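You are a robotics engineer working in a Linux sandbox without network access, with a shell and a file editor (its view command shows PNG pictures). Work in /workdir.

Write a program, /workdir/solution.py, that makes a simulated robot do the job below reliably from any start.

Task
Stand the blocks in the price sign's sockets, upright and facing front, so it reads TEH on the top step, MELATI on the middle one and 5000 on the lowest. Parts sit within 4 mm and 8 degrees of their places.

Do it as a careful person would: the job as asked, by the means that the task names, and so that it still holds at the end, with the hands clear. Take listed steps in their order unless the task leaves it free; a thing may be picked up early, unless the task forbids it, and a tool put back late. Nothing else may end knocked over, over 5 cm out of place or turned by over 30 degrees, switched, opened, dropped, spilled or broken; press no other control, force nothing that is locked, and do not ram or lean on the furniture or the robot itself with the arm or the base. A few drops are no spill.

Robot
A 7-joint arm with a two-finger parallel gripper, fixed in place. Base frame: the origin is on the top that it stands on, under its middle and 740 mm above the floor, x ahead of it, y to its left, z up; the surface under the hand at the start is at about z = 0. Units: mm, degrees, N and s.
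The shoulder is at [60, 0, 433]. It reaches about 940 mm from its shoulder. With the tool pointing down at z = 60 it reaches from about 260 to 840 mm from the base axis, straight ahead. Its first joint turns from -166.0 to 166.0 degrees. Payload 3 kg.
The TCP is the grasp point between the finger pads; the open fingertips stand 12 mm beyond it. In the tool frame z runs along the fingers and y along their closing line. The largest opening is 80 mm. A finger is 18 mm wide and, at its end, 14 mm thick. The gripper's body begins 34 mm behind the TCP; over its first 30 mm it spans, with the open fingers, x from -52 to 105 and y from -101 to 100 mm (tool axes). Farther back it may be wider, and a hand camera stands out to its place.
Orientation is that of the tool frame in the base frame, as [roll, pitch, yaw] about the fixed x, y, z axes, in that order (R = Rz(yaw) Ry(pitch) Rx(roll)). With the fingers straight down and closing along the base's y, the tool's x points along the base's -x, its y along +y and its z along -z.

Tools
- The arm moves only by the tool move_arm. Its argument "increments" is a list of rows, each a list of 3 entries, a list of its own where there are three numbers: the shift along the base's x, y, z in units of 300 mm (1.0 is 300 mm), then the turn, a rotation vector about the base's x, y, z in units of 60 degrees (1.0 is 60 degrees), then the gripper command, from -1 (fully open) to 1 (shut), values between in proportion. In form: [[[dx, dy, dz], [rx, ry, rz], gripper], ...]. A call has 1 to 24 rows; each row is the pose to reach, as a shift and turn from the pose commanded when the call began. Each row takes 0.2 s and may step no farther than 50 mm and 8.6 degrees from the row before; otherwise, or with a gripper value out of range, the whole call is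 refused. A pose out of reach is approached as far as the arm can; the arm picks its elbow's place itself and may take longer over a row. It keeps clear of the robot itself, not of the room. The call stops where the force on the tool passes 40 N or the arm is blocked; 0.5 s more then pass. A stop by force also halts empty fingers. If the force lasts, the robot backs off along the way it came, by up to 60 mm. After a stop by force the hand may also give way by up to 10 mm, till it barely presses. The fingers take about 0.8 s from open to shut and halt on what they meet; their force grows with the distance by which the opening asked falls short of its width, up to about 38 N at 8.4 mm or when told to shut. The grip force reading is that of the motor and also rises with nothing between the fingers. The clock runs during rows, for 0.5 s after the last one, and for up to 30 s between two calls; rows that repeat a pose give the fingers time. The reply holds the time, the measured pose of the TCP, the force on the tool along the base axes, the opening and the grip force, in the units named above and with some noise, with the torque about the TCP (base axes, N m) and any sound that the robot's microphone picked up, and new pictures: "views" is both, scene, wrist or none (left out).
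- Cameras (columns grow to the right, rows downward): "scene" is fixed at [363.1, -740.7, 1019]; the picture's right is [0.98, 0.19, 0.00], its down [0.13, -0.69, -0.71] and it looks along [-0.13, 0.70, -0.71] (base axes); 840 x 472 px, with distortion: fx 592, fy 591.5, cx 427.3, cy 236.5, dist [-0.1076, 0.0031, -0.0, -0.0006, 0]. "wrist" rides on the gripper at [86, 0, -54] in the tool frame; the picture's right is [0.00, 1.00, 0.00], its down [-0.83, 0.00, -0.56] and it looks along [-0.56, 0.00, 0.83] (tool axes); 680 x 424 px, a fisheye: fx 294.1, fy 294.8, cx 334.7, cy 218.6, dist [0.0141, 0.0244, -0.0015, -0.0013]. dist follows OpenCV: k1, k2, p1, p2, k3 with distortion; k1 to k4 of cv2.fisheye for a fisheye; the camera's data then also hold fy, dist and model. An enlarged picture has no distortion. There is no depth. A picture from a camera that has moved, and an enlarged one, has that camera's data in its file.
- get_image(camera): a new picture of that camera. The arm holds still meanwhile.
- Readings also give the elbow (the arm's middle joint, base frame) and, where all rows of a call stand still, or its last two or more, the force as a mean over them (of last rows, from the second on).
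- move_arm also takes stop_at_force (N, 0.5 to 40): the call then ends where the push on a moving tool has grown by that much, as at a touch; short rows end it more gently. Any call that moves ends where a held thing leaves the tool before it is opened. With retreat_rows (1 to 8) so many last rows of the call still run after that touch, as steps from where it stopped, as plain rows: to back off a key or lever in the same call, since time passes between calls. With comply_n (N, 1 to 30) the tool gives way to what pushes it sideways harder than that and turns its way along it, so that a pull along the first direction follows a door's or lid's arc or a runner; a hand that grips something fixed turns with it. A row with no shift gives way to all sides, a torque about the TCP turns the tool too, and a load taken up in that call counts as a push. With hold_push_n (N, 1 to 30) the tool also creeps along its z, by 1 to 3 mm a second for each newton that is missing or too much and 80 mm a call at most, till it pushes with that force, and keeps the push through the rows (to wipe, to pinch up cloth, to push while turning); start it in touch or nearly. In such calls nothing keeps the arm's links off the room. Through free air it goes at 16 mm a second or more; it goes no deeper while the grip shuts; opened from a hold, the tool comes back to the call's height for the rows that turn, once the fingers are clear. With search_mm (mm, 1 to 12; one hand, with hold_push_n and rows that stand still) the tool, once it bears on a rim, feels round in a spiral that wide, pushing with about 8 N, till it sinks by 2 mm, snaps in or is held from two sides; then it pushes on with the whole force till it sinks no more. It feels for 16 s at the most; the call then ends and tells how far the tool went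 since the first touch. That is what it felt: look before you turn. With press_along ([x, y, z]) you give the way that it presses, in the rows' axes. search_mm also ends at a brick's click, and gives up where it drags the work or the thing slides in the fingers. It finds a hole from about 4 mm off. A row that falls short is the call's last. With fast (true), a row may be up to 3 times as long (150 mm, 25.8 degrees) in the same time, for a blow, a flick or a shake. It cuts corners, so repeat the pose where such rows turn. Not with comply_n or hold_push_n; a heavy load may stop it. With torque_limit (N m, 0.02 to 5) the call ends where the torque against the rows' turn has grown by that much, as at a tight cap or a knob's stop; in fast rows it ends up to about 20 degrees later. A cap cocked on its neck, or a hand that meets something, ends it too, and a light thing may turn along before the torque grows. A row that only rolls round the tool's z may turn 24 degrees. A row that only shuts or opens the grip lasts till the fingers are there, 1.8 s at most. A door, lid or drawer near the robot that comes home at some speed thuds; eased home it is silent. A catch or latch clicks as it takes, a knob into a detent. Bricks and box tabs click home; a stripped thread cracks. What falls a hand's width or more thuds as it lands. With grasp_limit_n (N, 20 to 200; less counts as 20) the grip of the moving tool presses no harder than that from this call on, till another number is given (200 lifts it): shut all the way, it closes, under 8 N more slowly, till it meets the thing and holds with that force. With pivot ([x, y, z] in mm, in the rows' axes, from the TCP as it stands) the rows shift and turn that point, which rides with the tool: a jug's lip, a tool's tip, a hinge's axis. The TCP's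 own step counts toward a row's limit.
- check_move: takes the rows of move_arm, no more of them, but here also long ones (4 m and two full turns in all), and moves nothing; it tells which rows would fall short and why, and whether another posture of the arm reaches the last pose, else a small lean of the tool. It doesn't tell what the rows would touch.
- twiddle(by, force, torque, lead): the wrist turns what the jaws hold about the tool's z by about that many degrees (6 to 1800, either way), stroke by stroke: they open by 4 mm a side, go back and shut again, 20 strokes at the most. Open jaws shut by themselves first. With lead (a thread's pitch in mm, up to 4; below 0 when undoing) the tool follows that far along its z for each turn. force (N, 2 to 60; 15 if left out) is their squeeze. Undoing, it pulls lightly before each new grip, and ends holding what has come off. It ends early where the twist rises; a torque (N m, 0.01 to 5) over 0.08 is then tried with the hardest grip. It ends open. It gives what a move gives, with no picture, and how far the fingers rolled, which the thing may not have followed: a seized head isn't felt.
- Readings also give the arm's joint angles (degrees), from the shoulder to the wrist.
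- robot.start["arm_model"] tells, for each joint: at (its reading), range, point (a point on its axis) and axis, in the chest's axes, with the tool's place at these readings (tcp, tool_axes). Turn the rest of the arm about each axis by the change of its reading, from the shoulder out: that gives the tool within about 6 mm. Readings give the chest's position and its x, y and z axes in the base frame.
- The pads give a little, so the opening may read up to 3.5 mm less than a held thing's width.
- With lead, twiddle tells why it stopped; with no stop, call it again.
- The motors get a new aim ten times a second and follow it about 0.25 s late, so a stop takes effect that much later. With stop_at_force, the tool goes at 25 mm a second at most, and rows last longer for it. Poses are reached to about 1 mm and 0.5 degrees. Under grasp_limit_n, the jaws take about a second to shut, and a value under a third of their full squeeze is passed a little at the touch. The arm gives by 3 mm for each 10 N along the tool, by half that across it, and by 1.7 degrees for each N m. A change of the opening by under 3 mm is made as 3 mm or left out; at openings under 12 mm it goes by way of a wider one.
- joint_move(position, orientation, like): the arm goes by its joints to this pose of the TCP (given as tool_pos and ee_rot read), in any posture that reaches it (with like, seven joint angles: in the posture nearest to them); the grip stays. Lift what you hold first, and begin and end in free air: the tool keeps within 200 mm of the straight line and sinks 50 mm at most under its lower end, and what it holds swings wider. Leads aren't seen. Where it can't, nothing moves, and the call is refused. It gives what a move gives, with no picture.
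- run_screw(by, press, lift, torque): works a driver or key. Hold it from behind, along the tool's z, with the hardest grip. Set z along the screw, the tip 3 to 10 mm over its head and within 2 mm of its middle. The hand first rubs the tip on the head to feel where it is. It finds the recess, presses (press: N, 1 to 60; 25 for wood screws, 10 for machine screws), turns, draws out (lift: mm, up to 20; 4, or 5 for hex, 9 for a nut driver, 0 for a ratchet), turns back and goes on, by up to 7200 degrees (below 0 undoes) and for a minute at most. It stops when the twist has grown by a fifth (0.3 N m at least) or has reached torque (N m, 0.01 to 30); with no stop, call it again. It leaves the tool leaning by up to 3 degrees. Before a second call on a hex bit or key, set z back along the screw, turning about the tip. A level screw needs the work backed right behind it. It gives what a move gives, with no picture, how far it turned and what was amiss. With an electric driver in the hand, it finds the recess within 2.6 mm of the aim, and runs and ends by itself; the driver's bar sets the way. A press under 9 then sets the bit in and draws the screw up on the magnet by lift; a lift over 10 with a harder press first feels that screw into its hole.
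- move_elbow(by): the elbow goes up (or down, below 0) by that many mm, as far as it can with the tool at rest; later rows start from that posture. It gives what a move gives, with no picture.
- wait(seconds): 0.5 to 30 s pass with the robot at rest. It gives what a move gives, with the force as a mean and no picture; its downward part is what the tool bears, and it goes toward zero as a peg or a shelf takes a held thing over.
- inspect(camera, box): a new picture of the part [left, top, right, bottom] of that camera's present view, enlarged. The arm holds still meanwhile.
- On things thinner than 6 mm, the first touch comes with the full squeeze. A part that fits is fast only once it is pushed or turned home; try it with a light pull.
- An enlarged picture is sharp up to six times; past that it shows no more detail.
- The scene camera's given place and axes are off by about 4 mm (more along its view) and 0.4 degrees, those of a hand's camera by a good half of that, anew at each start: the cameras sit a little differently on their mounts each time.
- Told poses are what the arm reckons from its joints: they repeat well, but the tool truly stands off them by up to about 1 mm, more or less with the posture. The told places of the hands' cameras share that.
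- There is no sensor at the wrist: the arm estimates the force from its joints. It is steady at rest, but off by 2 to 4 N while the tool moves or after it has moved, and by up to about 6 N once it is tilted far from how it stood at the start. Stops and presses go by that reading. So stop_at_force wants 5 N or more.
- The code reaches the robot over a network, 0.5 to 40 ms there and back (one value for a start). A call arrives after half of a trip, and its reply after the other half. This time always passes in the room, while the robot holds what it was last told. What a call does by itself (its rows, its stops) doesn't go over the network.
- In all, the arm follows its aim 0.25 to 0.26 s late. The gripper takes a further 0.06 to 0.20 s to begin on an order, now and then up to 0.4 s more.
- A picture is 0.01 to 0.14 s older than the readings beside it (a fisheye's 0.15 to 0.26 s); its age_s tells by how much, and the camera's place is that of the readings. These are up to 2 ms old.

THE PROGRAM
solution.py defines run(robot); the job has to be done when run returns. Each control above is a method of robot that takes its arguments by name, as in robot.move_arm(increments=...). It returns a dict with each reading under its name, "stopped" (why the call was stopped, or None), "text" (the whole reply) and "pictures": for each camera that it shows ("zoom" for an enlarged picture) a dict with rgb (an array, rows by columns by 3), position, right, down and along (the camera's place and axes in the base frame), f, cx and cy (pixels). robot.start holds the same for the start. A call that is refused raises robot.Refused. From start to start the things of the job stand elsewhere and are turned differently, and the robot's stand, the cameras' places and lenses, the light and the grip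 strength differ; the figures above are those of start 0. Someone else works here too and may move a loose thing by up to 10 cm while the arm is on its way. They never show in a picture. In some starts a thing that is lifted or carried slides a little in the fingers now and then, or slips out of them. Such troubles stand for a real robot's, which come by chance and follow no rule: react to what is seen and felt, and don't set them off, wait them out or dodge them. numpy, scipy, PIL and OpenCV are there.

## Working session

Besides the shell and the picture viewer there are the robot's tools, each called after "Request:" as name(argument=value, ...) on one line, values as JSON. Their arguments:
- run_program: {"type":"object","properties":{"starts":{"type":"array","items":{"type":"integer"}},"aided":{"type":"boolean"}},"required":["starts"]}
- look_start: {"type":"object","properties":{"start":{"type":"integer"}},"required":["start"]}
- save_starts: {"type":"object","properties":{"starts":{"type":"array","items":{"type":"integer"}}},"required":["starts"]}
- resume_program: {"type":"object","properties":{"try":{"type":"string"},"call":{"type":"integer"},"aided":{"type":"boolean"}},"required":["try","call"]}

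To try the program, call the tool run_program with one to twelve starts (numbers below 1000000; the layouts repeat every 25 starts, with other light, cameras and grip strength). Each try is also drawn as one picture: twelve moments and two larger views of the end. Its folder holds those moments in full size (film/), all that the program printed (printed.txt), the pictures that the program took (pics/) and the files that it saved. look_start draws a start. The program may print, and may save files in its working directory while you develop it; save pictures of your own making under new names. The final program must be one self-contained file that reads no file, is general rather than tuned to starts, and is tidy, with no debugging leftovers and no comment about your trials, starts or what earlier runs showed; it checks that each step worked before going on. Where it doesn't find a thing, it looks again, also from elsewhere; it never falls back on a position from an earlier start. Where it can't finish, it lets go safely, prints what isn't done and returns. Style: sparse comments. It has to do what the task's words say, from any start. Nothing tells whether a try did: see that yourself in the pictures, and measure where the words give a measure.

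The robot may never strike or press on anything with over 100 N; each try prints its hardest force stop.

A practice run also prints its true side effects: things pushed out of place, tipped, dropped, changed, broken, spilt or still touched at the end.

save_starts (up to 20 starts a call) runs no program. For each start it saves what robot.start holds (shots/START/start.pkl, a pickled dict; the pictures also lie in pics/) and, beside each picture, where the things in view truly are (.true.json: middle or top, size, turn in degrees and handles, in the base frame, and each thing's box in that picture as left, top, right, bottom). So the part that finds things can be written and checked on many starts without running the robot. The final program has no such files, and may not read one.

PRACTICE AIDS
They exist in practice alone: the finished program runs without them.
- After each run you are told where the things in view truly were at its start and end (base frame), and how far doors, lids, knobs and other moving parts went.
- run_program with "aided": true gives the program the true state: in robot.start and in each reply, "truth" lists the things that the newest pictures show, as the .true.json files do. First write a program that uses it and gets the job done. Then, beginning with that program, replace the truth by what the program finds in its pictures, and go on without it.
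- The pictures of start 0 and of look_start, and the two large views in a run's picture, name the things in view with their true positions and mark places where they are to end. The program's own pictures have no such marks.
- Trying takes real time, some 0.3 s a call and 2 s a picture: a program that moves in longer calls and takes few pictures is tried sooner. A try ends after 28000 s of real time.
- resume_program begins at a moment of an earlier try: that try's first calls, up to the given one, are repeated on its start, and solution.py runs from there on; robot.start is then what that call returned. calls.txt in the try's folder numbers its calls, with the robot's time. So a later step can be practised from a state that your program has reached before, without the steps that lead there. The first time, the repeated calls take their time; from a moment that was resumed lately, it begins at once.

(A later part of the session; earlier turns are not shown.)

```bash
cd /workdir; cat parts/c_vision.py
```

```text
# ---------------------------------------------------------------- pictures

# Materials by log(R/G) and log(B/G), counted from the table's own values, and their spread.
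MATERIALS = {"table": (0.0, 0.0, 0.06), "white": (-0.09, 0.12, 0.07), "yellow": (0.1, -0.85, 0.2),
             "stand": (0.19, -0.13, 0.07), "teal": (-0.78, 0.19, 0.15), "blue": (-0.46, 0.52, 0.13),
             "cloth": (-0.58, -0.11, 0.1)}
TABLE_TINT = np.array([0.12, -0.2])


def chroma(rgb):
    smooth = cv2.GaussianBlur(rgb.astype(np.float32), (0, 0), 0.9) + 4
    return np.log(smooth[..., [0, 2]] / smooth[..., 1:2])


def table_tint(picture):
    """The most common tint near that of light wood: it gives the camera's colour cast."""
    tints = chroma(picture["rgb"])[::3, ::3].reshape(-1, 2)
    tint = TABLE_TINT
    for radius in (0.13, 0.1, 0.07, 0.05, 0.05):
        near = np.linalg.norm(tints - tint, axis=1) < radius
        tint = np.median(tints[near], axis=0) if near.any() else tint
    return tint


def told_pose(picture):
    axes = np.array([picture["right"], picture["down"], picture["along"]]).T
    return frame(Rotation.from_matrix(axes).as_matrix(), picture["position"])


def disc(radius):
    return cv2.getStructuringElement(cv2.MORPH_ELLIPSE, (2 * int(radius) + 1,) * 2)


def largest_patch(mask):
    count, labels, stats, _ = cv2.connectedComponentsWithStats(mask.astype(np.uint8))
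    return labels == (1 + stats[1:, cv2.CC_STAT_AREA].argmax() if count > 1 else -1)


def sample(image, pixels):
    pixels = pixels.astype(np.float32)
    return cv2.remap(image, pixels[..., 0], pixels[..., 1], cv2.INTER_LINEAR, borderMode=cv2.BORDER_REPLICATE)


def hidden(points, eye, boxes, margin=0.0):
    """Whether one of the boxes stands between each point and the eye."""
    blocked = np.zeros(points.shape[:-1], bool)
    for T, half in boxes:
        start = (eye - T[:3, 3]) @ T[:3, :3]
        way = (points - eye) @ T[:3, :3] + 1e-9
        a, b = (-half - margin - start) / way, (half + margin - start) / way
        blocked |= np.maximum(np.minimum(a, b).max(-1), 0) < np.minimum(np.maximum(a, b).min(-1), 1)
    return blocked


class View:
    """A picture of the hand camera, with its geometry and the material of each pixel."""

    def __init__(self, picture, reseat, tint, hand):
        self.told, self.pose, self.stacks = told_pose(picture), told_pose(picture) @ reseat, {}
        self.f = np.array([picture["f"], picture.get("fy", picture["f"])])
        self.centre = np.array([picture["cx"], picture["cy"]])
        self.lens = np.r_[picture["dist"][::-1], 1] if picture.get("model") == "fisheye" else None
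        self.rgb = picture["rgb"].astype(np.float32)
        self.shade = np.log(cv2.GaussianBlur(self.rgb.sum(-1), (0, 0), 0.7) + 30)
        tints = chroma(self.rgb) - tint
        self.offness = {name: (np.hypot(tints[..., 0] - a, tints[..., 1] - b) / spread).astype(np.float32)
                        for name, (a, b, spread) in MATERIALS.items()}
        self.best = np.minimum(np.min(list(self.offness.values()), axis=0), 2.5)
        grid = np.meshgrid(*[np.linspace(1, size - 2, size // 3) for size in self.rgb.shape[1::-1]])
        self.sights = self.rays(np.dstack(grid)) @ self.pose[:3, :3]
        self.valid = cv2.erode((self.rgb.max(-1) > 8).astype(np.uint8), disc(2)) & ~self.cover(hand, 2)

    @property
    def eye(self):
        return self.pose[:3, 3]

    def project(self, points):
        p = (points - self.eye) @ self.pose[:3, :3]
        if self.lens is None:
            return p[..., :2] / np.maximum(p[..., 2:], 1.0) * self.f + self.centre
        radius = np.hypot(p[..., :1], p[..., 1:2]) + 1e-9
        angle = np.minimum(np.arctan2(radius, p[..., 2:]), 1.45)
        return p[..., :2] * (angle * np.polyval(self.lens, angle ** 2) / radius) * self.f + self.centre

    def rays(self, pixels):
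        p = (pixels - self.centre) / self.f
        if self.lens is not None:
            angles = np.linspace(0, 1.45, 300)
            radius = np.linalg.norm(p, axis=-1, keepdims=True)
            p = unit(p) * np.tan(np.interp(radius, angles * np.polyval(self.lens, angles ** 2), angles))
        return unit(np.concatenate([p, np.ones_like(p[..., :1])], -1) @ self.pose[:3, :3].T)

    def at_height(self, pixels, z):
        rays = self.rays(pixels)
        return self.eye + rays * ((z - self.eye[2]) / np.minimum(rays[..., 2], -0.05))[..., None]

    def read(self, image, points):
        """The image's values where these points show; 0 outside."""
        pixels = np.rint(self.project(points)).astype(int)
        inside = np.clip(pixels, 0, np.array(image.shape[1::-1]) - 1)
        values = image[inside[..., 1], inside[..., 0]]
        values[(inside != pixels).any(-1)] = 0
        return values

    def mask(self, material):
        return (self.offness[material] <= self.best) & self.valid

    def layers(self, material):
        """For each pixel: whether it counts, how like this material it is, and its brightness."""
        if material not in self.stacks:
            likeness = np.exp((self.best ** 2 - np.maximum(self.offness[material], self.best) ** 2) / 4)
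            self.stacks[material] = np.dstack([self.valid, likeness, self.shade])
        return self.stacks[material]

    def cover(self, boxes, margin):
        """Mask of the pixels that these boxes take up."""
        covered = hidden(self.eye + 2000 * self.sights @ self.pose[:3, :3].T, self.eye, boxes, margin)
        return cv2.resize(covered.astype(np.uint8), self.rgb.shape[1::-1])


# ---------------------------------------------------------------- fitting shapes to pictures

class Shape:
    """Points along the convex edges of a prism, with the normals of the two faces that meet there."""

    def __init__(self, profile, length, spacing, rounding, solids):
        self.rounding, self.solids = rounding, solids
        corners = np.array([[0, y, z] for y, z in profile], float)
        sides = np.roll(corners, -1, 0) - corners
        x = np.array([1.0, 0, 0])
        normals = unit(np.cross(sides, x))
        edges = [(corner + end * length / 2 * x, side, normal, end * x)
                 for corner, side, normal in zip(corners, sides, normals) for end in (-1, 1)]
        edges += [(corner - length / 2 * x, length * x, before, normal)
                  for corner, before, normal in zip(corners, np.roll(normals, 1, 0), normals)
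                  if np.cross(before, normal)[0] > 0]
        samples = []
        for start, way, first, second in edges:
            count = 3 * max(1, round(np.linalg.norm(way) / spacing / 3))
            samples += [(start + (i + 0.7) / (count + 0.4) * way, unit(way), first, second) for i in range(count)]
        self.samples = np.array(samples).transpose(1, 0, 2)

    def outline(self, T, eye, coarse=False):
        """Edge points, their outward directions across the line of sight, and how many faces show at each."""
        points, tangents, first, second = self.samples[:, 1::3] if coarse else self.samples
        rays = unit(apply(inv(T), eye[None]) - points)
        faces = ((rays * first).sum(-1) > 0.03).astype(int) + ((rays * second).sum(-1) > 0.03)
        bulge = first + second
        across = unit(np.cross(tangents, rays))
        across *= np.sign((across * bulge).sum(-1, keepdims=True) + 1e-9)
        points = points + self.rounding * (np.where(faces[..., None] == 1, across, unit(bulge)) - bulge)
        return apply(T, points), across @ np.swapaxes(T[..., :3, :3], -1, -2), faces


def slab(low, high, spacing, rounding):
    profile = [(low[1], low[2]), (high[1], low[2]), (high[1], high[2]), (low[1], high[2])]
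    return Shape(profile, high[0] - low[0], spacing, rounding, [box(low, high)])


STAIRS = [(-1.5 * STEP_DEPTH, 0), (1.5 * STEP_DEPTH, 0)] + [
    (STEP_DEPTH * (row - back), STEP_TOPS[row]) for row in (2, 1, 0) for back in (0.5, 1.5)]
STAND_SHAPE = Shape(STAIRS, STEP_LENGTH, 8, 0, stand_boxes(np.eye(4)))
TRAY_SHAPE = slab([*-TRAY, TRAY_RIM - 3], [*TRAY, TRAY_RIM - 1], 8, 0)
BLOCK_SHAPE = slab(-BLOCK, BLOCK, 3, 0.6)


def edge_offsets(view, shape, T, material, others, reach):
    """How far the picture's edges lie from those of the model: points, directions, offsets, weights."""
    points, across, faces = shape.outline(T, view.eye)
    keep = (faces > 0) & (view.read(view.valid, points) > 0) & ~hidden(points, view.eye, others, 0.7)
    keep &= ~hidden(points, view.eye, [(T @ part, half) for part, half in shape.solids], -1.0)
    points, across, faces = points[keep], across[keep], faces[keep]
    pixel = np.linalg.norm(points - view.eye, axis=1) / view.f[0]
    if not keep.any():
        return points, across, pixel, pixel
    step = np.maximum(reach, 2 * pixel) / 14
    ticks = np.arange(-20, 21)
    track = view.project(points[:, None] + (step[:, None] * ticks)[..., None] * across[:, None])
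    colour = np.log(sample(view.rgb, track) + 12)
    slope = np.linalg.norm(colour[:, 8:-4] - colour[:, 4:-8], axis=-1)
    likeness = np.exp(-sample(view.offness[material], track) ** 2 / 8)
    inner, outer = likeness[:, :-12], likeness[:, 12:]
    gate = np.where(faces[:, None] == 1, inner * np.clip(0.15 + 2.5 * (inner - outer), 0, 1), 0.5 * inner * outer)
    peaks = (slope >= np.roll(slope, 1, 1)) & (slope >= np.roll(slope, -1, 1))
    peaks[:, [0, -1]] = False
    merit = peaks * gate * np.sqrt(slope) * np.exp(-(ticks[6:-6] / 14) ** 2)
    i, k = np.arange(len(points)), np.clip(merit.argmax(1), 1, 27)
    before, at, after = slope[i, k - 1], slope[i, k], slope[i, k + 1]
    offset = (k - 14 + np.clip(0.5 * (after - before) / (2 * at - before - after + 1e-6), -1, 1)) * step
    return points, across, offset, np.minimum(merit[i, k] / 0.2, 1) ** 2 / (0.3 + pixel ** 2)


def fit(views, shape, T, material, others, spread, reaches=(4, 3, 2, 1.5, 1.2), mount=np.zeros(6)):
    """Moves T till the model's edges lie on those in the pictures. spread is how far it may move
    along and about its own axes; mount is the same for the camera's seat on the hand."""
    start, reseated = T, np.eye(4)
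    prior = 1 / np.maximum(np.r_[spread, mount], 1e-4) ** 2
    for reach in reaches:
        rows, offsets, weights = [], [], []
        for view in views:
            points, across, offset, weight = edge_offsets(view, shape, T, material, others, reach)
            rows.append(np.hstack([sign * part @ F[:3, :3] for sign, F in ((1, T), (-1, view.pose))
                                   for part in (across, np.radians(np.cross(points - F[:3, 3], across)))]))
            offsets.append(offset)
            weights.append(weight)
        J, offset, weight = np.vstack(rows), np.concatenate(offsets), np.concatenate(weights) / 4
        moved = np.r_[difference(inv(start) @ T, np.eye(4)), difference(reseated, np.eye(4))]
        change = np.zeros(12)
        for scale in (1, 0.5, 0.3, 0.25):
            w = weight / (1 + ((offset - J @ change) / (scale * reach)) ** 2) ** 2
            change = np.linalg.solve((J.T * w) @ J + np.diag(prior), (J.T * w) @ offset - prior * moved)
        T = T @ nudged(np.eye(4), change[:6])
        if mount.any():
            reseated = reseated @ nudged(np.eye(4), change[6:])
            for view in views:
                view.pose = view.pose @ nudged(np.eye(4), change[6:])
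    return T


def evidence(views, shape, T, material, others, width):
    """How much of the shape's outline at T shows in the pictures, from 0 to 1, across each of its three axes."""
    found = sought = 1e-6
    for view in views:
        points, across, faces = shape.outline(T, view.eye, coarse=T.ndim > 2)
        span = np.linalg.norm(points[..., :1, :] - view.eye, axis=-1, keepdims=True)
        reach = np.maximum(width, 1.3 * span / view.f[0]) * across
        inner, outer = (view.read(view.layers(material), points + side * reach) for side in (-1, 1))
        weight = inner[..., 0] * outer[..., 0] * np.array([0, 1, 0.4])[faces] * ~hidden(points, view.eye, others)
        weight = weight[..., None] * (across @ T[..., :3, :3]) ** 2 * np.minimum(view.f[0] / span, 2)
        step = np.abs(inner[..., 2] - outer[..., 2])
        rim = np.minimum(np.maximum(inner[..., 1] - outer[..., 1], 0) + 2 * step, 1)
        crease = outer[..., 1] * np.minimum(0.4 + 5 * step, 1)
        found += (weight * (inner[..., 1] * np.where(faces == 1, rim, crease))[..., None]).sum(-2)
        sought += weight.sum(-2)
    doubt = 0.02 * points.shape[-2]
    overall = found.sum(-1, keepdims=True) / (sought.sum(-1, keepdims=True) + doubt)
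    return (found + doubt * overall) / (sought + doubt)


def anneal(score, poses, spread, width, rounds=6, count=300):
    """Random search about the best of these poses, with shrinking steps along their own axes."""
    random = np.random.default_rng(0)
    for scale in np.geomspace(1, 0.25, rounds):
        best = poses[np.argsort(-score(poses, width * scale))[:count // 15]]
        steps = random.normal(size=(count, 6)) * spread * scale * random.uniform(0.2, 1, (count, 1))
        poses = np.concatenate([best, best[random.integers(len(best), size=count)] @ nudged(np.eye(4), steps)])
    return poses[score(poses, width * scale).argmax()]


# ---------------------------------------------------------------- reading glyphs

GLYPH_MIDDLE = 7.0
STROKES = {"T": [[-9, 11, 9, 11], [0, 11, 0, -11]], "L": [[-7, 11, -7, -11, 8, -11]], "I": [[0, 11, 0, -11]],
           "E": [[8, 10, -7, 10, -7, -10, 8, -10], [-7, 0, 6, 0]], "A": [[-8, -9, 0, 9, 8, -9], [-5, -4, 5, -4]],
           "H": [[-7, 9, -7, -9], [7, 9, 7, -9], [-7, 0, 7, 0]], "M": [[-8, -8, -8, 8, -6, 8, 0, -8, 6, 8, 8, 8, 8, -8]],
           "5": [[6, 11, -5, 11, -6, 1, -2, 3, 3, 3, 7, -1, 7, -7, 3, -11, -3, -11, -7, -7]],
           "0": [[-2, 11, 2, 11, 6, 7, 7, 0, 6, -7, 2, -11, -2, -11, -6, -7, -7, 0, -6, 7, -2, 11]]}
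FLIPS = frame(np.array([np.eye(3), rot(1, 180), rot(2, 180), rot(0, 180)]))


def material_of(glyph):
    return "yellow" if glyph.isdigit() else "white"


def template(glyph):
    image = np.zeros((57, 49), np.float32)
    for stroke in STROKES[glyph]:
        cv2.polylines(image, [np.reshape(stroke, (-1, 2)).astype(np.int32) * [2, -2] + [24, 28]], False, 1.0, 7)
    return cv2.GaussianBlur(image, (0, 0), 1.5)


def read_front(view, T, material, others):
    """Match and glyph on the front of a block at T; None where the picture doesn't show it well."""
    x, z = np.meshgrid(np.linspace(-14, 14, 57), GLYPH_MIDDLE + np.linspace(17, -17, 69))
    points = apply(T, np.stack([x, np.full_like(x, -BLOCK[1]), z], -1))
    way, probes = view.eye - T[:3, 3], points[6:-6:4, 6:-6:4]
    detail = -unit(way) @ T[:3, 1] * view.f[0] / np.linalg.norm(way)
    shown = (view.read(view.valid, probes) > 0) & ~hidden(probes, view.eye, others)
    if -unit(way) @ T[:3, 1] < 0.3 or detail < 0.6 or shown.mean() < 0.9:
        return None
    ink = -np.log(sample(view.rgb, view.project(points))[..., 1] + 10)
    if ink[6:-6, 6:-6].std() < 0.1:
        return 0.0, None
    return max((cv2.matchTemplate(ink, template(glyph), cv2.TM_CCOEFF_NORMED).max(), glyph)
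               for glyph in STROKES if material_of(glyph) == material)
```

```bash
cd /workdir; cat parts/d_scene.py parts/e_arm.py
```

```text
# ---------------------------------------------------------------- the things on the table

CELL = 5.0
GRID = np.stack(np.meshgrid(np.arange(-600, 1200, CELL), np.arange(-1000, 1100, CELL), [0.0]), -1)[:, :, 0]
STANCES = np.array([np.eye(3), rot(0, 90), rot(1, 90)])
SURE_OF_BLOCK, SURE_OF_STAND = 0.55, 0.35  # least evidence across any axis


def plan_view(views, materials, z):
    """Of the pictures that show each cell of the level z, the share with one of these materials there."""
    seen = sum(view.read(view.valid, GRID + z * UP).astype(int) for view in views)
    hits = sum(view.read(sum(map(view.mask, materials)), GRID + z * UP).astype(int) for view in views)
    return hits / np.maximum(seen, 1)


def main_patch(cells, radius):
    return largest_patch(cv2.morphologyEx(cells.astype(np.uint8), cv2.MORPH_OPEN, disc(radius / CELL)))


def footprint(cells):
    """Frame, with x along the long side, and half sizes of the least rectangle round these cells."""
    centre, size, yaw = cv2.minAreaRect(GRID[cells][:, :2].astype(np.float32))
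    return frame(rot(2, yaw + 90 * (size[1] > size[0])), [*centre, 0]), np.sort(size)[::-1] / 2


def tray_boxes(T):
    x, y = TRAY
    return ([box([-x, -y, 0], [x, y, TRAY_FLOOR], T)]
            + [box([-x, side * y, 0], [x, side * (y - 4), TRAY_RIM], T) for side in (-1, 1)]
            + [box([side * x, -y, 0], [side * (x - 4), y, TRAY_RIM], T) for side in (-1, 1)]
            + [box([8 - x, rail - 4, 0], [x - 8, rail + 4, 12], T) for rail in (-54.5, -30.5, 30.5, 54.5)])


def settle(views, shape, T, material):
    """The better fit of a large thing's two ways round."""
    fits = [fit(views, shape, T @ frame(rot(2, turn)), material, [], [25, 25, 0, 0, 0, 10], (14, 9, 6, 4, 3))
            for turn in (0, 180)]
    return max(fits, key=lambda pose: evidence(views, shape, pose, material, [], 4).mean())


def gap_to(T, boxes):
    """Least gap between a block at T and these boxes."""
    others, halves = stack(boxes)
    return box_gap(others, halves, np.broadcast_to(T, others.shape), np.broadcast_to(BLOCK, halves.shape)).min()


class Block:
    def __init__(self, pose, material):
        self.pose, self.material = pose, material
        self.glyph, self.match = None, 0.76
        self.backed = False  # its blank back has been seen: the pose is right, but maybe upside down

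    def read(self, view, others):
        for flip in FLIPS[:2] if self.backed or self.glyph else FLIPS:
            match, glyph = read_front(view, self.pose @ flip, self.material, others) or (-1, None)
            if match > self.match:
                self.pose, self.match, self.glyph = self.pose @ flip, match, glyph
                return self.read(view, others)
            if match == 0 and not (self.backed or self.glyph):
                self.pose, self.backed = self.pose @ flip @ FLIPS[2], True
                return


class Scene:
    """What lies where on the table, from pictures of the whole of it."""

    def __init__(self, views):
        table = main_patch(plan_view(views, ["table", "stand", "teal", "blue"], 0) > 0.5, 25)
        if not table.any():
            raise Trouble("the table isn't in sight")
        self.table = cv2.convexHull(GRID[table][:, :2].astype(np.float32))[:, 0]
        self.on_table = self.inside(GRID) > 0
        T, half = footprint(table)
        far = -np.sign(inv(T)[1, 3])
        wall = box([-1500, far * half[1], 0], [1500, far * 1500, 1500], T)
        self.room, self.clutter, self.blocks = [PLATE, POLE, TABLE, wall], [], []
        self.bare = plan_view(views, ["table"], 0) > 0.5
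        self.stand = self.find(views, STAND_SHAPE, "stand")
        if self.stand is None:
            raise Trouble("the stand isn't in sight")
        self.trays = []

    def patch(self, views, material, z):
        cells = (plan_view(views, [material], z) >= 0.5) & self.on_table
        return main_patch(cv2.morphologyEx(cells.astype(np.uint8), cv2.MORPH_CLOSE, disc(3)), 20)

    def find(self, views, shape, material):
        """Pose of a large thing that stands on the table, or None."""
        cells = self.patch(views, material, 10)
        if not cells.any():
            return None
        random = np.random.default_rng(0)
        places = np.median(GRID[cells], axis=0) + random.normal(size=(900, 3)) * [22, 22, 0]
        rough = anneal(lambda T, width: evidence(views, shape, T, material, [], width).mean(-1),
                       frame(rot(2, random.uniform(0, 360, 900)), places), np.array([12, 12, 0, 0, 0, 6]), 14)
        return settle(views, shape, rough, material)

    def add_trays(self, views):
        self.trays = [T for name in ("teal", "blue") for T in [self.find(views, TRAY_SHAPE, name)] if T is not None]

    def add_clutter(self, views):
        cells = self.patch(views, "cloth", 25)
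        if cells.any():
            T, half = footprint(cells)
            self.clutter = [box([*-half, 0], [*half, 70], T), box([*-0.75 * half, 70], [*0.75 * half, 140], T)]

    def inside(self, points):
        """How far these points lie within the table's outline."""
        normals = unit(np.roll(self.table, -1, 0) - self.table)[:, ::-1] * [-1, 1]
        return (points[..., :2] @ normals.T - (self.table * normals).sum(1)).min(-1)

    def solids(self, without=None):
        return stand_boxes(self.stand) + [(block.pose, BLOCK) for block in self.blocks if block is not without]

    def obstacles(self, without=None):
        return self.room + self.clutter + [part for T in self.trays for part in tray_boxes(T)] + self.solids(without)

    def blinds(self, without=None):
        """What hides a block's edges, or would be taken for them."""
        return self.solids(without) + [box([*-TRAY, 0], [*TRAY, TRAY_RIM], T) for T in self.trays]

    def ground(self, points):
        """Height of what would bear a block at these points."""
        height = np.zeros(points.shape[:-1])
        for T, half in [tray_boxes(T)[0] for T in self.trays] + stand_boxes(self.stand) + [PLATE]:
            over = (np.abs((points - T[:3, 3]) @ T[:3, :2]) < half[:2]).all(-1)
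            height[over] = T[2, 3] + half[2]
        return height

    def socket_of(self, block):
        """The socket in which this block stands as the sign needs it, or None."""
        for k, (glyph, _, _) in enumerate(SOCKETS):
            off = difference(block.pose, seat(self.stand, k))
            if block.glyph == glyph and np.linalg.norm(off[:3]) < 3.5 and np.linalg.norm(off[3:]) < 7:
                return k
        return None

    def track_stand(self, view, others):
        """Fits the stand to a close picture, and tells whether it is still there."""
        others = others + [(block.pose, BLOCK) for block in self.blocks]
        T = fit([view], STAND_SHAPE, self.stand, "stand", others, [3, 3, 0, 0, 0, 1.5])
        if evidence([view], STAND_SHAPE, T, "stand", others, 2)[:2].min() < SURE_OF_STAND:
            return False
        for block in self.blocks:
            if self.ground(block.pose[None, :3, 3])[0] in STEP_TOPS:
                block.pose = T @ inv(self.stand) @ block.pose
        self.stand = T
        return True

    def strays(self, view):
        """Patches in a block's colour that no known block explains, widest first: pixel and material."""
        table = view.mask("table") > 0
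        bright = view.shade > (np.median(view.shade[table]) - 0.25 if table.any() else 0)
        free = 1 - view.cover([(block.pose, BLOCK) for block in self.blocks] + [POLE, TRUNK], 2.5)
        found = []
        for material, mask in (("white", view.mask("white") & bright), ("yellow", view.mask("yellow"))):
            depth = cv2.distanceTransform(np.pad(mask & free, 1), cv2.DIST_L2, 5)[1:-1, 1:-1]
            pixels = np.argwhere((depth >= 2) & (depth == cv2.dilate(depth, disc(4))))[:, ::-1]
            span = np.linalg.norm(view.at_height(pixels, 30) - view.eye, axis=1)
            widths = 2 * depth[pixels[:, 1], pixels[:, 0]] * span / view.f[0]
            keep = (widths > 9) & (widths < 60) & (self.inside(view.at_height(pixels, 0)) > 25)
            found += [(width, pixel, material) for width, pixel in zip(widths[keep], pixels[keep])]
        return [stray[1:] for stray in sorted(found, key=lambda stray: -stray[0])]

    def at_rest(self, T, eye):
        """The pose near T, on the line of sight, in which a block lies level or stands in a socket."""
        axis = np.abs(T[2, :3]).argmax()
        lean = np.cross(T[:3, axis] * np.sign(T[2, axis]), UP)
        ground = self.ground(T[None, :3, 3])[0]
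        rise = ground + BLOCK[axis] - T[2, 3]
        if axis == 2 and ground in STEP_TOPS and rise > SOCKET_DEPTH - 3:
            rise -= SOCKET_DEPTH
        sight = eye - T[:3, 3]
        return nudged(T, np.r_[sight * rise / sight[2], np.degrees(lean)])

    def refit(self, block, views):
        """Fits a block to these pictures, and tells whether it is there."""
        model = block.material, self.blinds(block)
        T = fit(views, BLOCK_SHAPE, block.pose, *model, [4] * 6)
        level = self.at_rest(T, views[0].eye)
        if (np.abs(difference(level, T)) < 11).all():
            upward = np.abs(level[2, :3]).round()
            level = fit(views, BLOCK_SHAPE, level, *model, np.r_[4 - 4 * upward, 4 * upward])
            scores = [evidence(views, BLOCK_SHAPE, pose, *model, 0.9).mean() for pose in (level, T)]
            T = level if scores[0] > scores[1] - 0.04 else T
        there = evidence(views, BLOCK_SHAPE, T, *model, 1.4).min() > SURE_OF_BLOCK
        if there:
            block.pose = T
        return there

    def search(self, views, pixel, material):
        """The likeliest pose for a block that shows at this pixel of the first picture."""
        random, count, view = np.random.default_rng(len(self.blocks)), 1500, views[0]
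        tilts = Rotation.from_rotvec(random.normal(size=(count, 3)) * (random.random((count, 1)) < 0.25) * 0.4)
        R = tilts.as_matrix() @ rot(2, random.uniform(0, 180, count)) @ STANCES[random.integers(3, size=count)]
        half_height = np.abs(R[:, 2]) @ BLOCK
        ground = self.ground(view.at_height(pixel, random.uniform(0, 130, count))) + random.choice([0, 0, 0, 8], count)
        places = view.at_height(pixel, ground + half_height * random.uniform(0.8, 2, count))
        places = np.c_[places[:, :2] + random.normal(size=(count, 2)) * 5, ground + half_height]
        others = [part for part in self.solids() if point_gap(places, *part).min() < 40]

        def score(T, width):
            corners = apply(T, CORNERS * (BLOCK - 2))
            clearance = (corners[..., 2] - self.ground(corners)).min(-1)
            astray = np.linalg.norm(np.cross(T[:, :3, 3] - view.eye, view.rays(pixel)), axis=-1) > 30
            unlikely = 0.005 * np.clip(np.abs(clearance - 6) - 5, 0, 20) + astray
            return evidence(views, BLOCK_SHAPE, T, material, others, width).mean(-1) - unlikely

        return anneal(score, frame(R, places), np.array([3, 3, 3, 6, 6, 6]), 5)

    def add_blocks(self, view, earlier):
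        """Finds the blocks that this picture shows and that aren't known yet."""
        for k, (glyph, _, _) in enumerate(SOCKETS):
            T, material = seat(self.stand, k), material_of(glyph)
            top = apply(T, BLOCK * [[0, 0, 1]])
            if view.read(view.mask(material), top)[0]:
                self.admit(Block(T, material), [view] + sharpest(earlier, top))
        tried = []
        while len(tried) < 16:
            strays = [(pixel, material) for pixel, material in self.strays(view)
                      if all(angle_between(view.rays(pixel), ray) > 2 for ray in tried)]
            if not strays:
                break
            pixel, material = strays[0]
            tried.append(view.rays(pixel))
            views = [view] + sharpest(earlier, view.at_height(pixel[None], 40))
            self.admit(Block(self.search(views, pixel, material), material), views)

    def admit(self, block, views):
        others = [(other.pose, BLOCK) for other in self.blocks] + [TABLE]
        if gap_to(block.pose, others) > -7 and self.refit(block, views) and gap_to(block.pose, others) > -3.5:
            self.blocks.append(block)


def sharpest(views, point):
    """The three pictures that show this point best."""
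    showing = [view for view in views if view.read(view.valid, point)[0]]
    return sorted(showing, key=lambda view: np.linalg.norm(point - view.eye) / view.f[0])[:3]


# ---------------------------------------------------------------- moving, gripping and looking

LEVEL = 155.0  # the hand travels above this, clear of anything that may stand or be put on the table
EVERYTHING = box([-2000, -2000, 0], [2000, 2000, LEVEL - 15])
TOUCH = 9.0


def closing_axis(in_hand):
    return np.abs(in_hand[1, :3]).argmax()


def squared(in_hand):
    """The pose that a block takes between shut jaws."""
    face = in_hand[:3, closing_axis(in_hand)]
    turn = np.degrees(np.cross(face * np.sign(face[1]), [0, 1, 0]))
    return nudged(in_hand, np.r_[0, -in_hand[1, 3], 0, turn])


class Arm:
    def __init__(self, robot):
        self.robot, self.state = robot, robot.start
        self.aim, self.opening = self.pose, OPEN
        self.held = self.in_hand = self.perch = None
        picture = robot.start["pictures"]["wrist"]
        self.camera, self.reseat, self.tint = inv(self.pose) @ told_pose(picture), np.eye(4), table_tint(picture)

    @property
    def pose(self):
        return frame(Rotation.from_euler("xyz", self.state["ee_rot"], degrees=True).as_matrix(), self.state["tool_pos"])

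    @property
    def joints(self):
        return np.array(self.state["joint angles"])

    def space(self, obstacles):
        return Space(obstacles, self.state["grip_width"], self.in_hand if self.held else None)

    def boxes(self):
        """Fingers, palm and what they hold."""
        parts = hand_boxes(self.state["grip_width"])[:5] + ([(self.in_hand, BLOCK)] if self.held else [])
        return [(self.pose @ T, half) for T, half in parts]

    def grips(self, in_hand):
        return abs(self.state["grip_width"] + 0.5 - 2 * BLOCK[closing_axis(in_hand)]) < 3.5

    def took(self, reply, aim):
        """Takes in the reply to a move, and tells whether the hand got where it should."""
        self.state = reply
        arrived = not reply["stopped"] and (np.abs(difference(self.pose, aim)) < 2.5).all()
        self.aim = aim if arrived else self.pose
        if self.held and not self.grips(self.in_hand):
            self.held = None
            raise Trouble("the block has slipped out of the fingers")
        return arrived

    def rows(self, change, shares, **options):
        increments = [[(change[:3] * share / 300).tolist(), (change[3:] * share / 60).tolist(), 1 - self.opening / 40]
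                      for share in shares]
        return self.took(self.robot.move_arm(increments=increments, **options), nudged(self.aim, change))

    def line(self, T, step=25.0, **options):
        change = difference(T, self.aim)
        count = int(min(max(np.linalg.norm(change[:3]) / step, np.linalg.norm(change[3:]) / 6) + 1, 24))
        return self.rows(change, np.arange(1, count + 1) / count, **options)

    def grip(self, opening):
        if opening != self.opening:
            self.opening, self.held = opening, None
            self.rows(np.zeros(6), [0])

    def hop(self, q, splits=3):
        T, halfway = forward(q)[0], (self.joints + q) / 2
        try:
            reply = self.robot.joint_move(position=T[:3, 3].tolist(), like=q.tolist(), orientation=Rotation.from_matrix(
                T[:3, :3]).as_euler("xyz", degrees=True).tolist())
        except self.robot.Refused:
            if not splits:
                raise Trouble("the arm refuses the way") from None
            self.hop(halfway, splits - 1)
            return self.hop(q, splits - 1)
        if not self.took(reply, T):
            raise Trouble("the arm was stopped on its way")

    def travel(self, q, room):
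        way = self.space(room + [EVERYTHING]).route(self.joints, q)
        if way is None:
            raise Trouble("there is no clear way")
        for posture in way:
            self.hop(posture)

    def descend(self, T, force=TOUCH, step=25.0):
        """Feels its way down to T, and remembers the way back."""
        if self.perch is None:
            self.perch = self.aim
        return self.line(T, step, stop_at_force=force)

    def rise(self, way=UP):
        """Goes back up to the level of travel."""
        if self.perch is not None:
            if not self.line(shifted(self.aim, way * max(self.perch[2, 3] - self.aim[2, 3], 0) / way[2])):
                raise Trouble("the hand was held back on its way up")
            self.perch = None

    def look(self, between_fingers=False):
        self.rows(np.zeros(6), [0], views="wrist")
        masked = self.boxes()[4:5] if between_fingers else self.boxes()
        return View(self.state["pictures"]["wrist"], self.reseat, self.tint, masked)

    def zoom(self, view, points):
        """An enlarged part of the view just taken, round these points."""
        pixels, size = view.project(points), np.array(view.rgb.shape[1::-1])
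        half = np.clip(np.ptp(pixels, axis=0) / 2 + 10, 60, size / 2)
        middle = np.clip((pixels.min(0) + pixels.max(0)) / 2, half, size - half)
        reply = self.robot.inspect(camera="wrist", box=np.r_[middle - half, middle + half].astype(int).tolist())
        return View(reply["pictures"]["zoom"], self.reseat, self.tint, self.boxes())

    def track_held(self, view):
        """Measures how the held block lies in the fingers, where it may slide and turn."""
        model, closing = (self.held.material, []), np.eye(3)[closing_axis(self.in_hand)]
        expected, slide = self.pose @ self.in_hand, np.r_[8.5 - 8 * closing, 0.5 + 15 * closing]

        def score(T, width):
            return evidence([view], BLOCK_SHAPE, T, *model, width)

        T = fit([view], BLOCK_SHAPE, expected, *model, slide)
        if score(T, 1.4).min() < 0.7:
            steps = np.random.default_rng(0).uniform(-1, 1, (2000, 6)) * np.r_[22 - 22 * closing, 60 * closing]
            rough = anneal(lambda poses, width: score(poses, width).mean(-1) - 0.003 * distance(poses, expected),
                           expected @ nudged(np.eye(4), steps), np.r_[2 - 2 * closing, 4 * closing], 3)
            T = max(T, fit([view], BLOCK_SHAPE, rough, *model, slide), key=lambda pose: score(pose, 1).mean())
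        if score(T, 1.4).mean() < SURE_OF_BLOCK:
            raise Trouble("the block in the fingers can't be made out")
        if np.linalg.norm(difference(T, expected)[3:]) < 3:
            T = fit([view], BLOCK_SHAPE, frame(expected[:3, :3], T[:3, 3]), *model, slide * [1, 1, 1, 0, 0, 0])
        self.in_hand = inv(self.pose) @ T
```

```bash
cd /workdir; cat parts/f_plan.py
```

```text
# ---------------------------------------------------------------- planning

def all_grasps():
    """Tool poses in a block's frame, with their closing axis, a number for their direction, and a cost."""
    offsets = [np.unique(np.r_[side, np.negative(side)]) for side in ((0, 6, 12), (0, 6.5, 9, 11), (0, 8, 15, 21, 25))]
    pad = np.array(list(itertools.product(np.linspace(-8, 8, 9), [0], np.linspace(-11, 11, 12))))
    grasps = []
    for number, (axis, side, angle) in enumerate(itertools.product(range(3), (1, -1), range(0, 360, 10))):
        y, z = side * np.eye(3)[axis], rot(axis, angle)[:, axis - 1]
        places = np.array(list(itertools.product(*[[0] if i == axis else offsets[i] for i in range(3)])))
        poses = frame(np.array([np.cross(y, z), y, z]).T, places)
        hold = (np.abs(apply(poses, pad)) <= BLOCK).all(-1).mean(-1)
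        cost = 50 * (1 - hold) + 0.7 * np.abs(places @ np.cross(y, z)) + 0.1 * (places @ z) + 15 * (axis != 1)
        grasps += [(T, axis, number, c) for T, c, h in zip(poses, cost, hold) if h > 0.3]
    return [np.array(column) for column in zip(*grasps)]


GRASPS, GRASP_AXES, GRASP_DIRECTIONS, GRASP_COSTS = all_grasps()
PLAYS = {16.0: 0, 7.0: 25}  # how much wider than the block the jaws open, and its cost
RELEASE = 8.0
RESTS = np.array([np.eye(3), rot(1, 90), rot(1, -90), rot(0, 90), rot(0, -90), rot(0, 180)])


def way_up(tool):
    """The steepest direction in which open jaws leave a block without touching it."""
    return unit(UP - tool[..., :3, 1] * tool[..., 2:3, 1])


def perch_over(tool, in_hand, way):
    """The pose from which the hand comes down to this one, with itself and the block above LEVEL."""
    parts, halves = stack(hand_boxes(OPEN) + [(in_hand, BLOCK)])
    lowest = apply(tool @ parts, CORNERS * halves[:, None])[..., 2].min()
    return shifted(tool, way * max(LEVEL - lowest, 30) / way[2])


def slant_cost(tools):
    tilt = angle_between(tools[..., :3, 2], -UP)
    return np.where((tilt < 72) & (np.abs(tools[..., 2, 1]) < 0.65), 0.7 * tilt, np.inf)


def turns_needed(T, block):
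    """How often a block at T has to be tipped over till it stands the right way up."""
    upward = T[2, 2] if block.glyph else abs(T[2, 2])
    return 0 if upward > 0.8 else 2 if upward < -0.8 else 1


class Planner:
    """Chooses grasps and places for one block in the scene as it is now."""

    def __init__(self, scene, block, joints, failures):
        self.scene, self.block, self.joints, self.failures = scene, block, joints, failures
        self.obstacles = scene.obstacles(block)
        self.sources = {}

    def clearance_cost(self, tools, ways, axes, play, extra=()):
        gap = np.where(np.isfinite(slant_cost(tools)), Space.FAR, -1)
        for axis, height in itertools.product(np.unique(axes), (0, 12, 28, 50, 85)):
            chosen = (axes == axis) & (gap > 1.5)
            space = Space(self.obstacles + list(extra), 2 * BLOCK[axis] + play)
            gap[chosen] = np.minimum(gap[chosen], space.hand_gap(shifted(tools[chosen], height * ways[chosen])))
        cost = slant_cost(tools) + 8 * np.maximum(5.5 - gap, 0)
        for failure in self.failures:
            cost += 40 * ((distance(tools, failure) < 30) & (np.abs(tools - failure)[:, :3, :3].max((1, 2)) < 0.25))
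        return np.where(gap > 1.5, cost, np.inf)

    def reach(self, tool, in_hand, way, near):
        """Cost and joint angles of the perch from which the arm gets down to this pose."""
        perch = perch_over(tool, in_hand, way)
        return Space(self.obstacles, 40).posture([perch, (perch + tool) / 2, tool], near)

    def place_cost(self, tools, axes):
        return self.clearance_cost(tools, np.broadcast_to(UP, (len(tools), 3)), axes, RELEASE)

    def carries(self, source, target):
        """Yields cost, grasp, play and perch for each direction of grasp that takes the block from source to target."""
        rough = GRASP_COSTS + slant_cost(source @ GRASPS) + slant_cost(target @ GRASPS)
        order = np.argsort(rough)[:np.isfinite(rough).sum()]
        known = self.sources.setdefault(source.tobytes(), np.full((len(PLAYS), len(GRASPS)), np.nan))
        done = set()
        for chunk in np.array_split(order, len(order) // 250 + 1):
            new = chunk[np.isnan(known[0, chunk])]
            tools = source @ GRASPS[new]
            known[:, new] = [penalty + self.clearance_cost(tools, way_up(tools), GRASP_AXES[new], play, [(source, BLOCK)])
                             for play, penalty in PLAYS.items()]
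            chunk = chunk[np.isfinite(known[:, chunk].min(0))]
            costs = GRASP_COSTS[chunk] + known[:, chunk].min(0) + self.place_cost(target @ GRASPS[chunk], GRASP_AXES[chunk])
            for cost, i in sorted(zip(costs, chunk)):
                if np.isfinite(cost) and GRASP_DIRECTIONS[i] not in done:
                    done.add(GRASP_DIRECTIONS[i])
                    G = GRASPS[i]
                    pick, q = self.reach(source @ G, inv(G), way_up(source @ G), self.joints)
                    place = np.inf if q is None else self.reach(target @ G, inv(G), UP, q)[0]
                    if np.isfinite(place):
                        yield cost + pick + place, G, list(PLAYS)[known[:, i].argmin()], q

    def carry(self, source, target, choices=8):
        return min(itertools.islice(self.carries(source, target), choices), key=lambda plan: plan[0], default=None)

    def spots(self):
        """A few bare places on the table with room for the hand round them."""
        cells = GRID[::4, ::4][cv2.erode(self.scene.bare.astype(np.uint8), disc(6))[::4, ::4] > 0]
        room = point_gap(cells[:, None] + 10 * UP, *stack([part for part in self.obstacles if part is not TABLE])).min(1)
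        cost = (0.3 * np.abs(np.linalg.norm((cells - SHOULDER)[:, :2], axis=1) - 480) + 0.6 * np.maximum(170 - room, 0)
                + 0.1 * np.linalg.norm(cells - self.scene.stand[:3, 3], axis=1))
        cost[(room < 55) | (self.scene.inside(cells) < 70)] = np.inf
        spots = []
        while len(spots) < 3 and np.isfinite(cost).any():
            spots.append(cells[cost.argmin()])
            cost[np.linalg.norm(cells - spots[-1], axis=1) < 130] = np.inf
        return spots

    def rests(self, source, turns):
        """Poses on the table that leave this many tips to do, the least turned from source first."""
        poses = []
        for spot in self.spots():
            swing = rot(2, heading(spot - SHOULDER) - heading(source[:3, 3] - SHOULDER)) @ source[:3, :3]
            here = [frame(rot(2, yaw) @ R, spot + UP * (np.abs(R[2]) @ BLOCK)) for R in RESTS for yaw in range(0, 360, 45)]
            poses += sorted((T for T in here if turns_needed(T, self.block) == turns),
                            key=lambda T: -(T[:3, :3] * swing).sum())
        return poses

    def leads_on(self, rest, seats):
        """Whether the block can be taken from this rest to a socket, or to a rest that is nearer to that."""
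        turns = turns_needed(rest, self.block)
        targets = self.rests(rest, turns - 1)[:8] if turns else seats
        return not targets or any(self.carry(rest, T, 1) for T in targets)

    def by_way_of_table(self, seats):
        """The carry to a place on the table from which the block gets farther, and that place."""
        source = self.block.pose
        for turns in range(turns_needed(source, self.block) + 1):
            for rest in self.rests(source, turns):
                if self.carry(source, rest, 1) and self.leads_on(rest, seats):
                    return self.carry(source, rest), rest
        return None, None

    def put(self, in_hand, targets):
        """The first of these places that the block can go to as it is held, and the perch over it."""
        for target in targets:
            tool = target @ inv(in_hand)
            if np.isfinite(self.place_cost(tool[None], closing_axis(in_hand)[None])[0]):
                q = self.reach(tool, in_hand, UP, self.joints)[1]
                if q is not None:
                    return target, q
        return None, None


def viewpoint(arm, scene, target, facings, eyes):
    """Joint angles for a picture of the target from about one of these directions, and away from these eyes."""
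    yaw, tilt, lean, bearing, span = np.array(list(itertools.product(
        range(0, 360, 15), range(-36, 40, 12), (-20, 0, 20), (-22, 0, 22), (240, 290, 350))), float).T
    R = pointing_down(yaw, tilt, lean)
    sight = (R @ arm.camera[:3, :3] @ rot(1, bearing) @ rot(0, 9))[:, :, 2]
    eye = target - sight * span[:, None]
    tools = frame(R, eye - R @ arm.camera[:3, 3])
    cost = (2 * np.min([angle_between(-sight, facing) for facing in facings], axis=0)
            + 0.3 * np.abs(tilt) + 0.6 * np.abs(lean) + 0.4 * np.abs(bearing) + 0.2 * np.abs(span - 270))
    cost += 80 * hidden(eye, target, [part for part in scene.solids() if point_gap(target, *part) > 3])
    for used in eyes:
        cost += 50 * (np.linalg.norm(eye - used, axis=1) < 90)
    order = np.argsort(cost)[:2500]
    space, best = arm.space(scene.room + [EVERYTHING]), (np.inf, None)
    for i in order[space.hand_gap(tools[order]) > 15]:
        if cost[i] + 30 > best[0]:
            break
        effort, q = space.posture([tools[i]], arm.joints)
        best = min(best, (cost[i] + 0.5 * effort, q), key=lambda option: option[0])
    return best[1]
```

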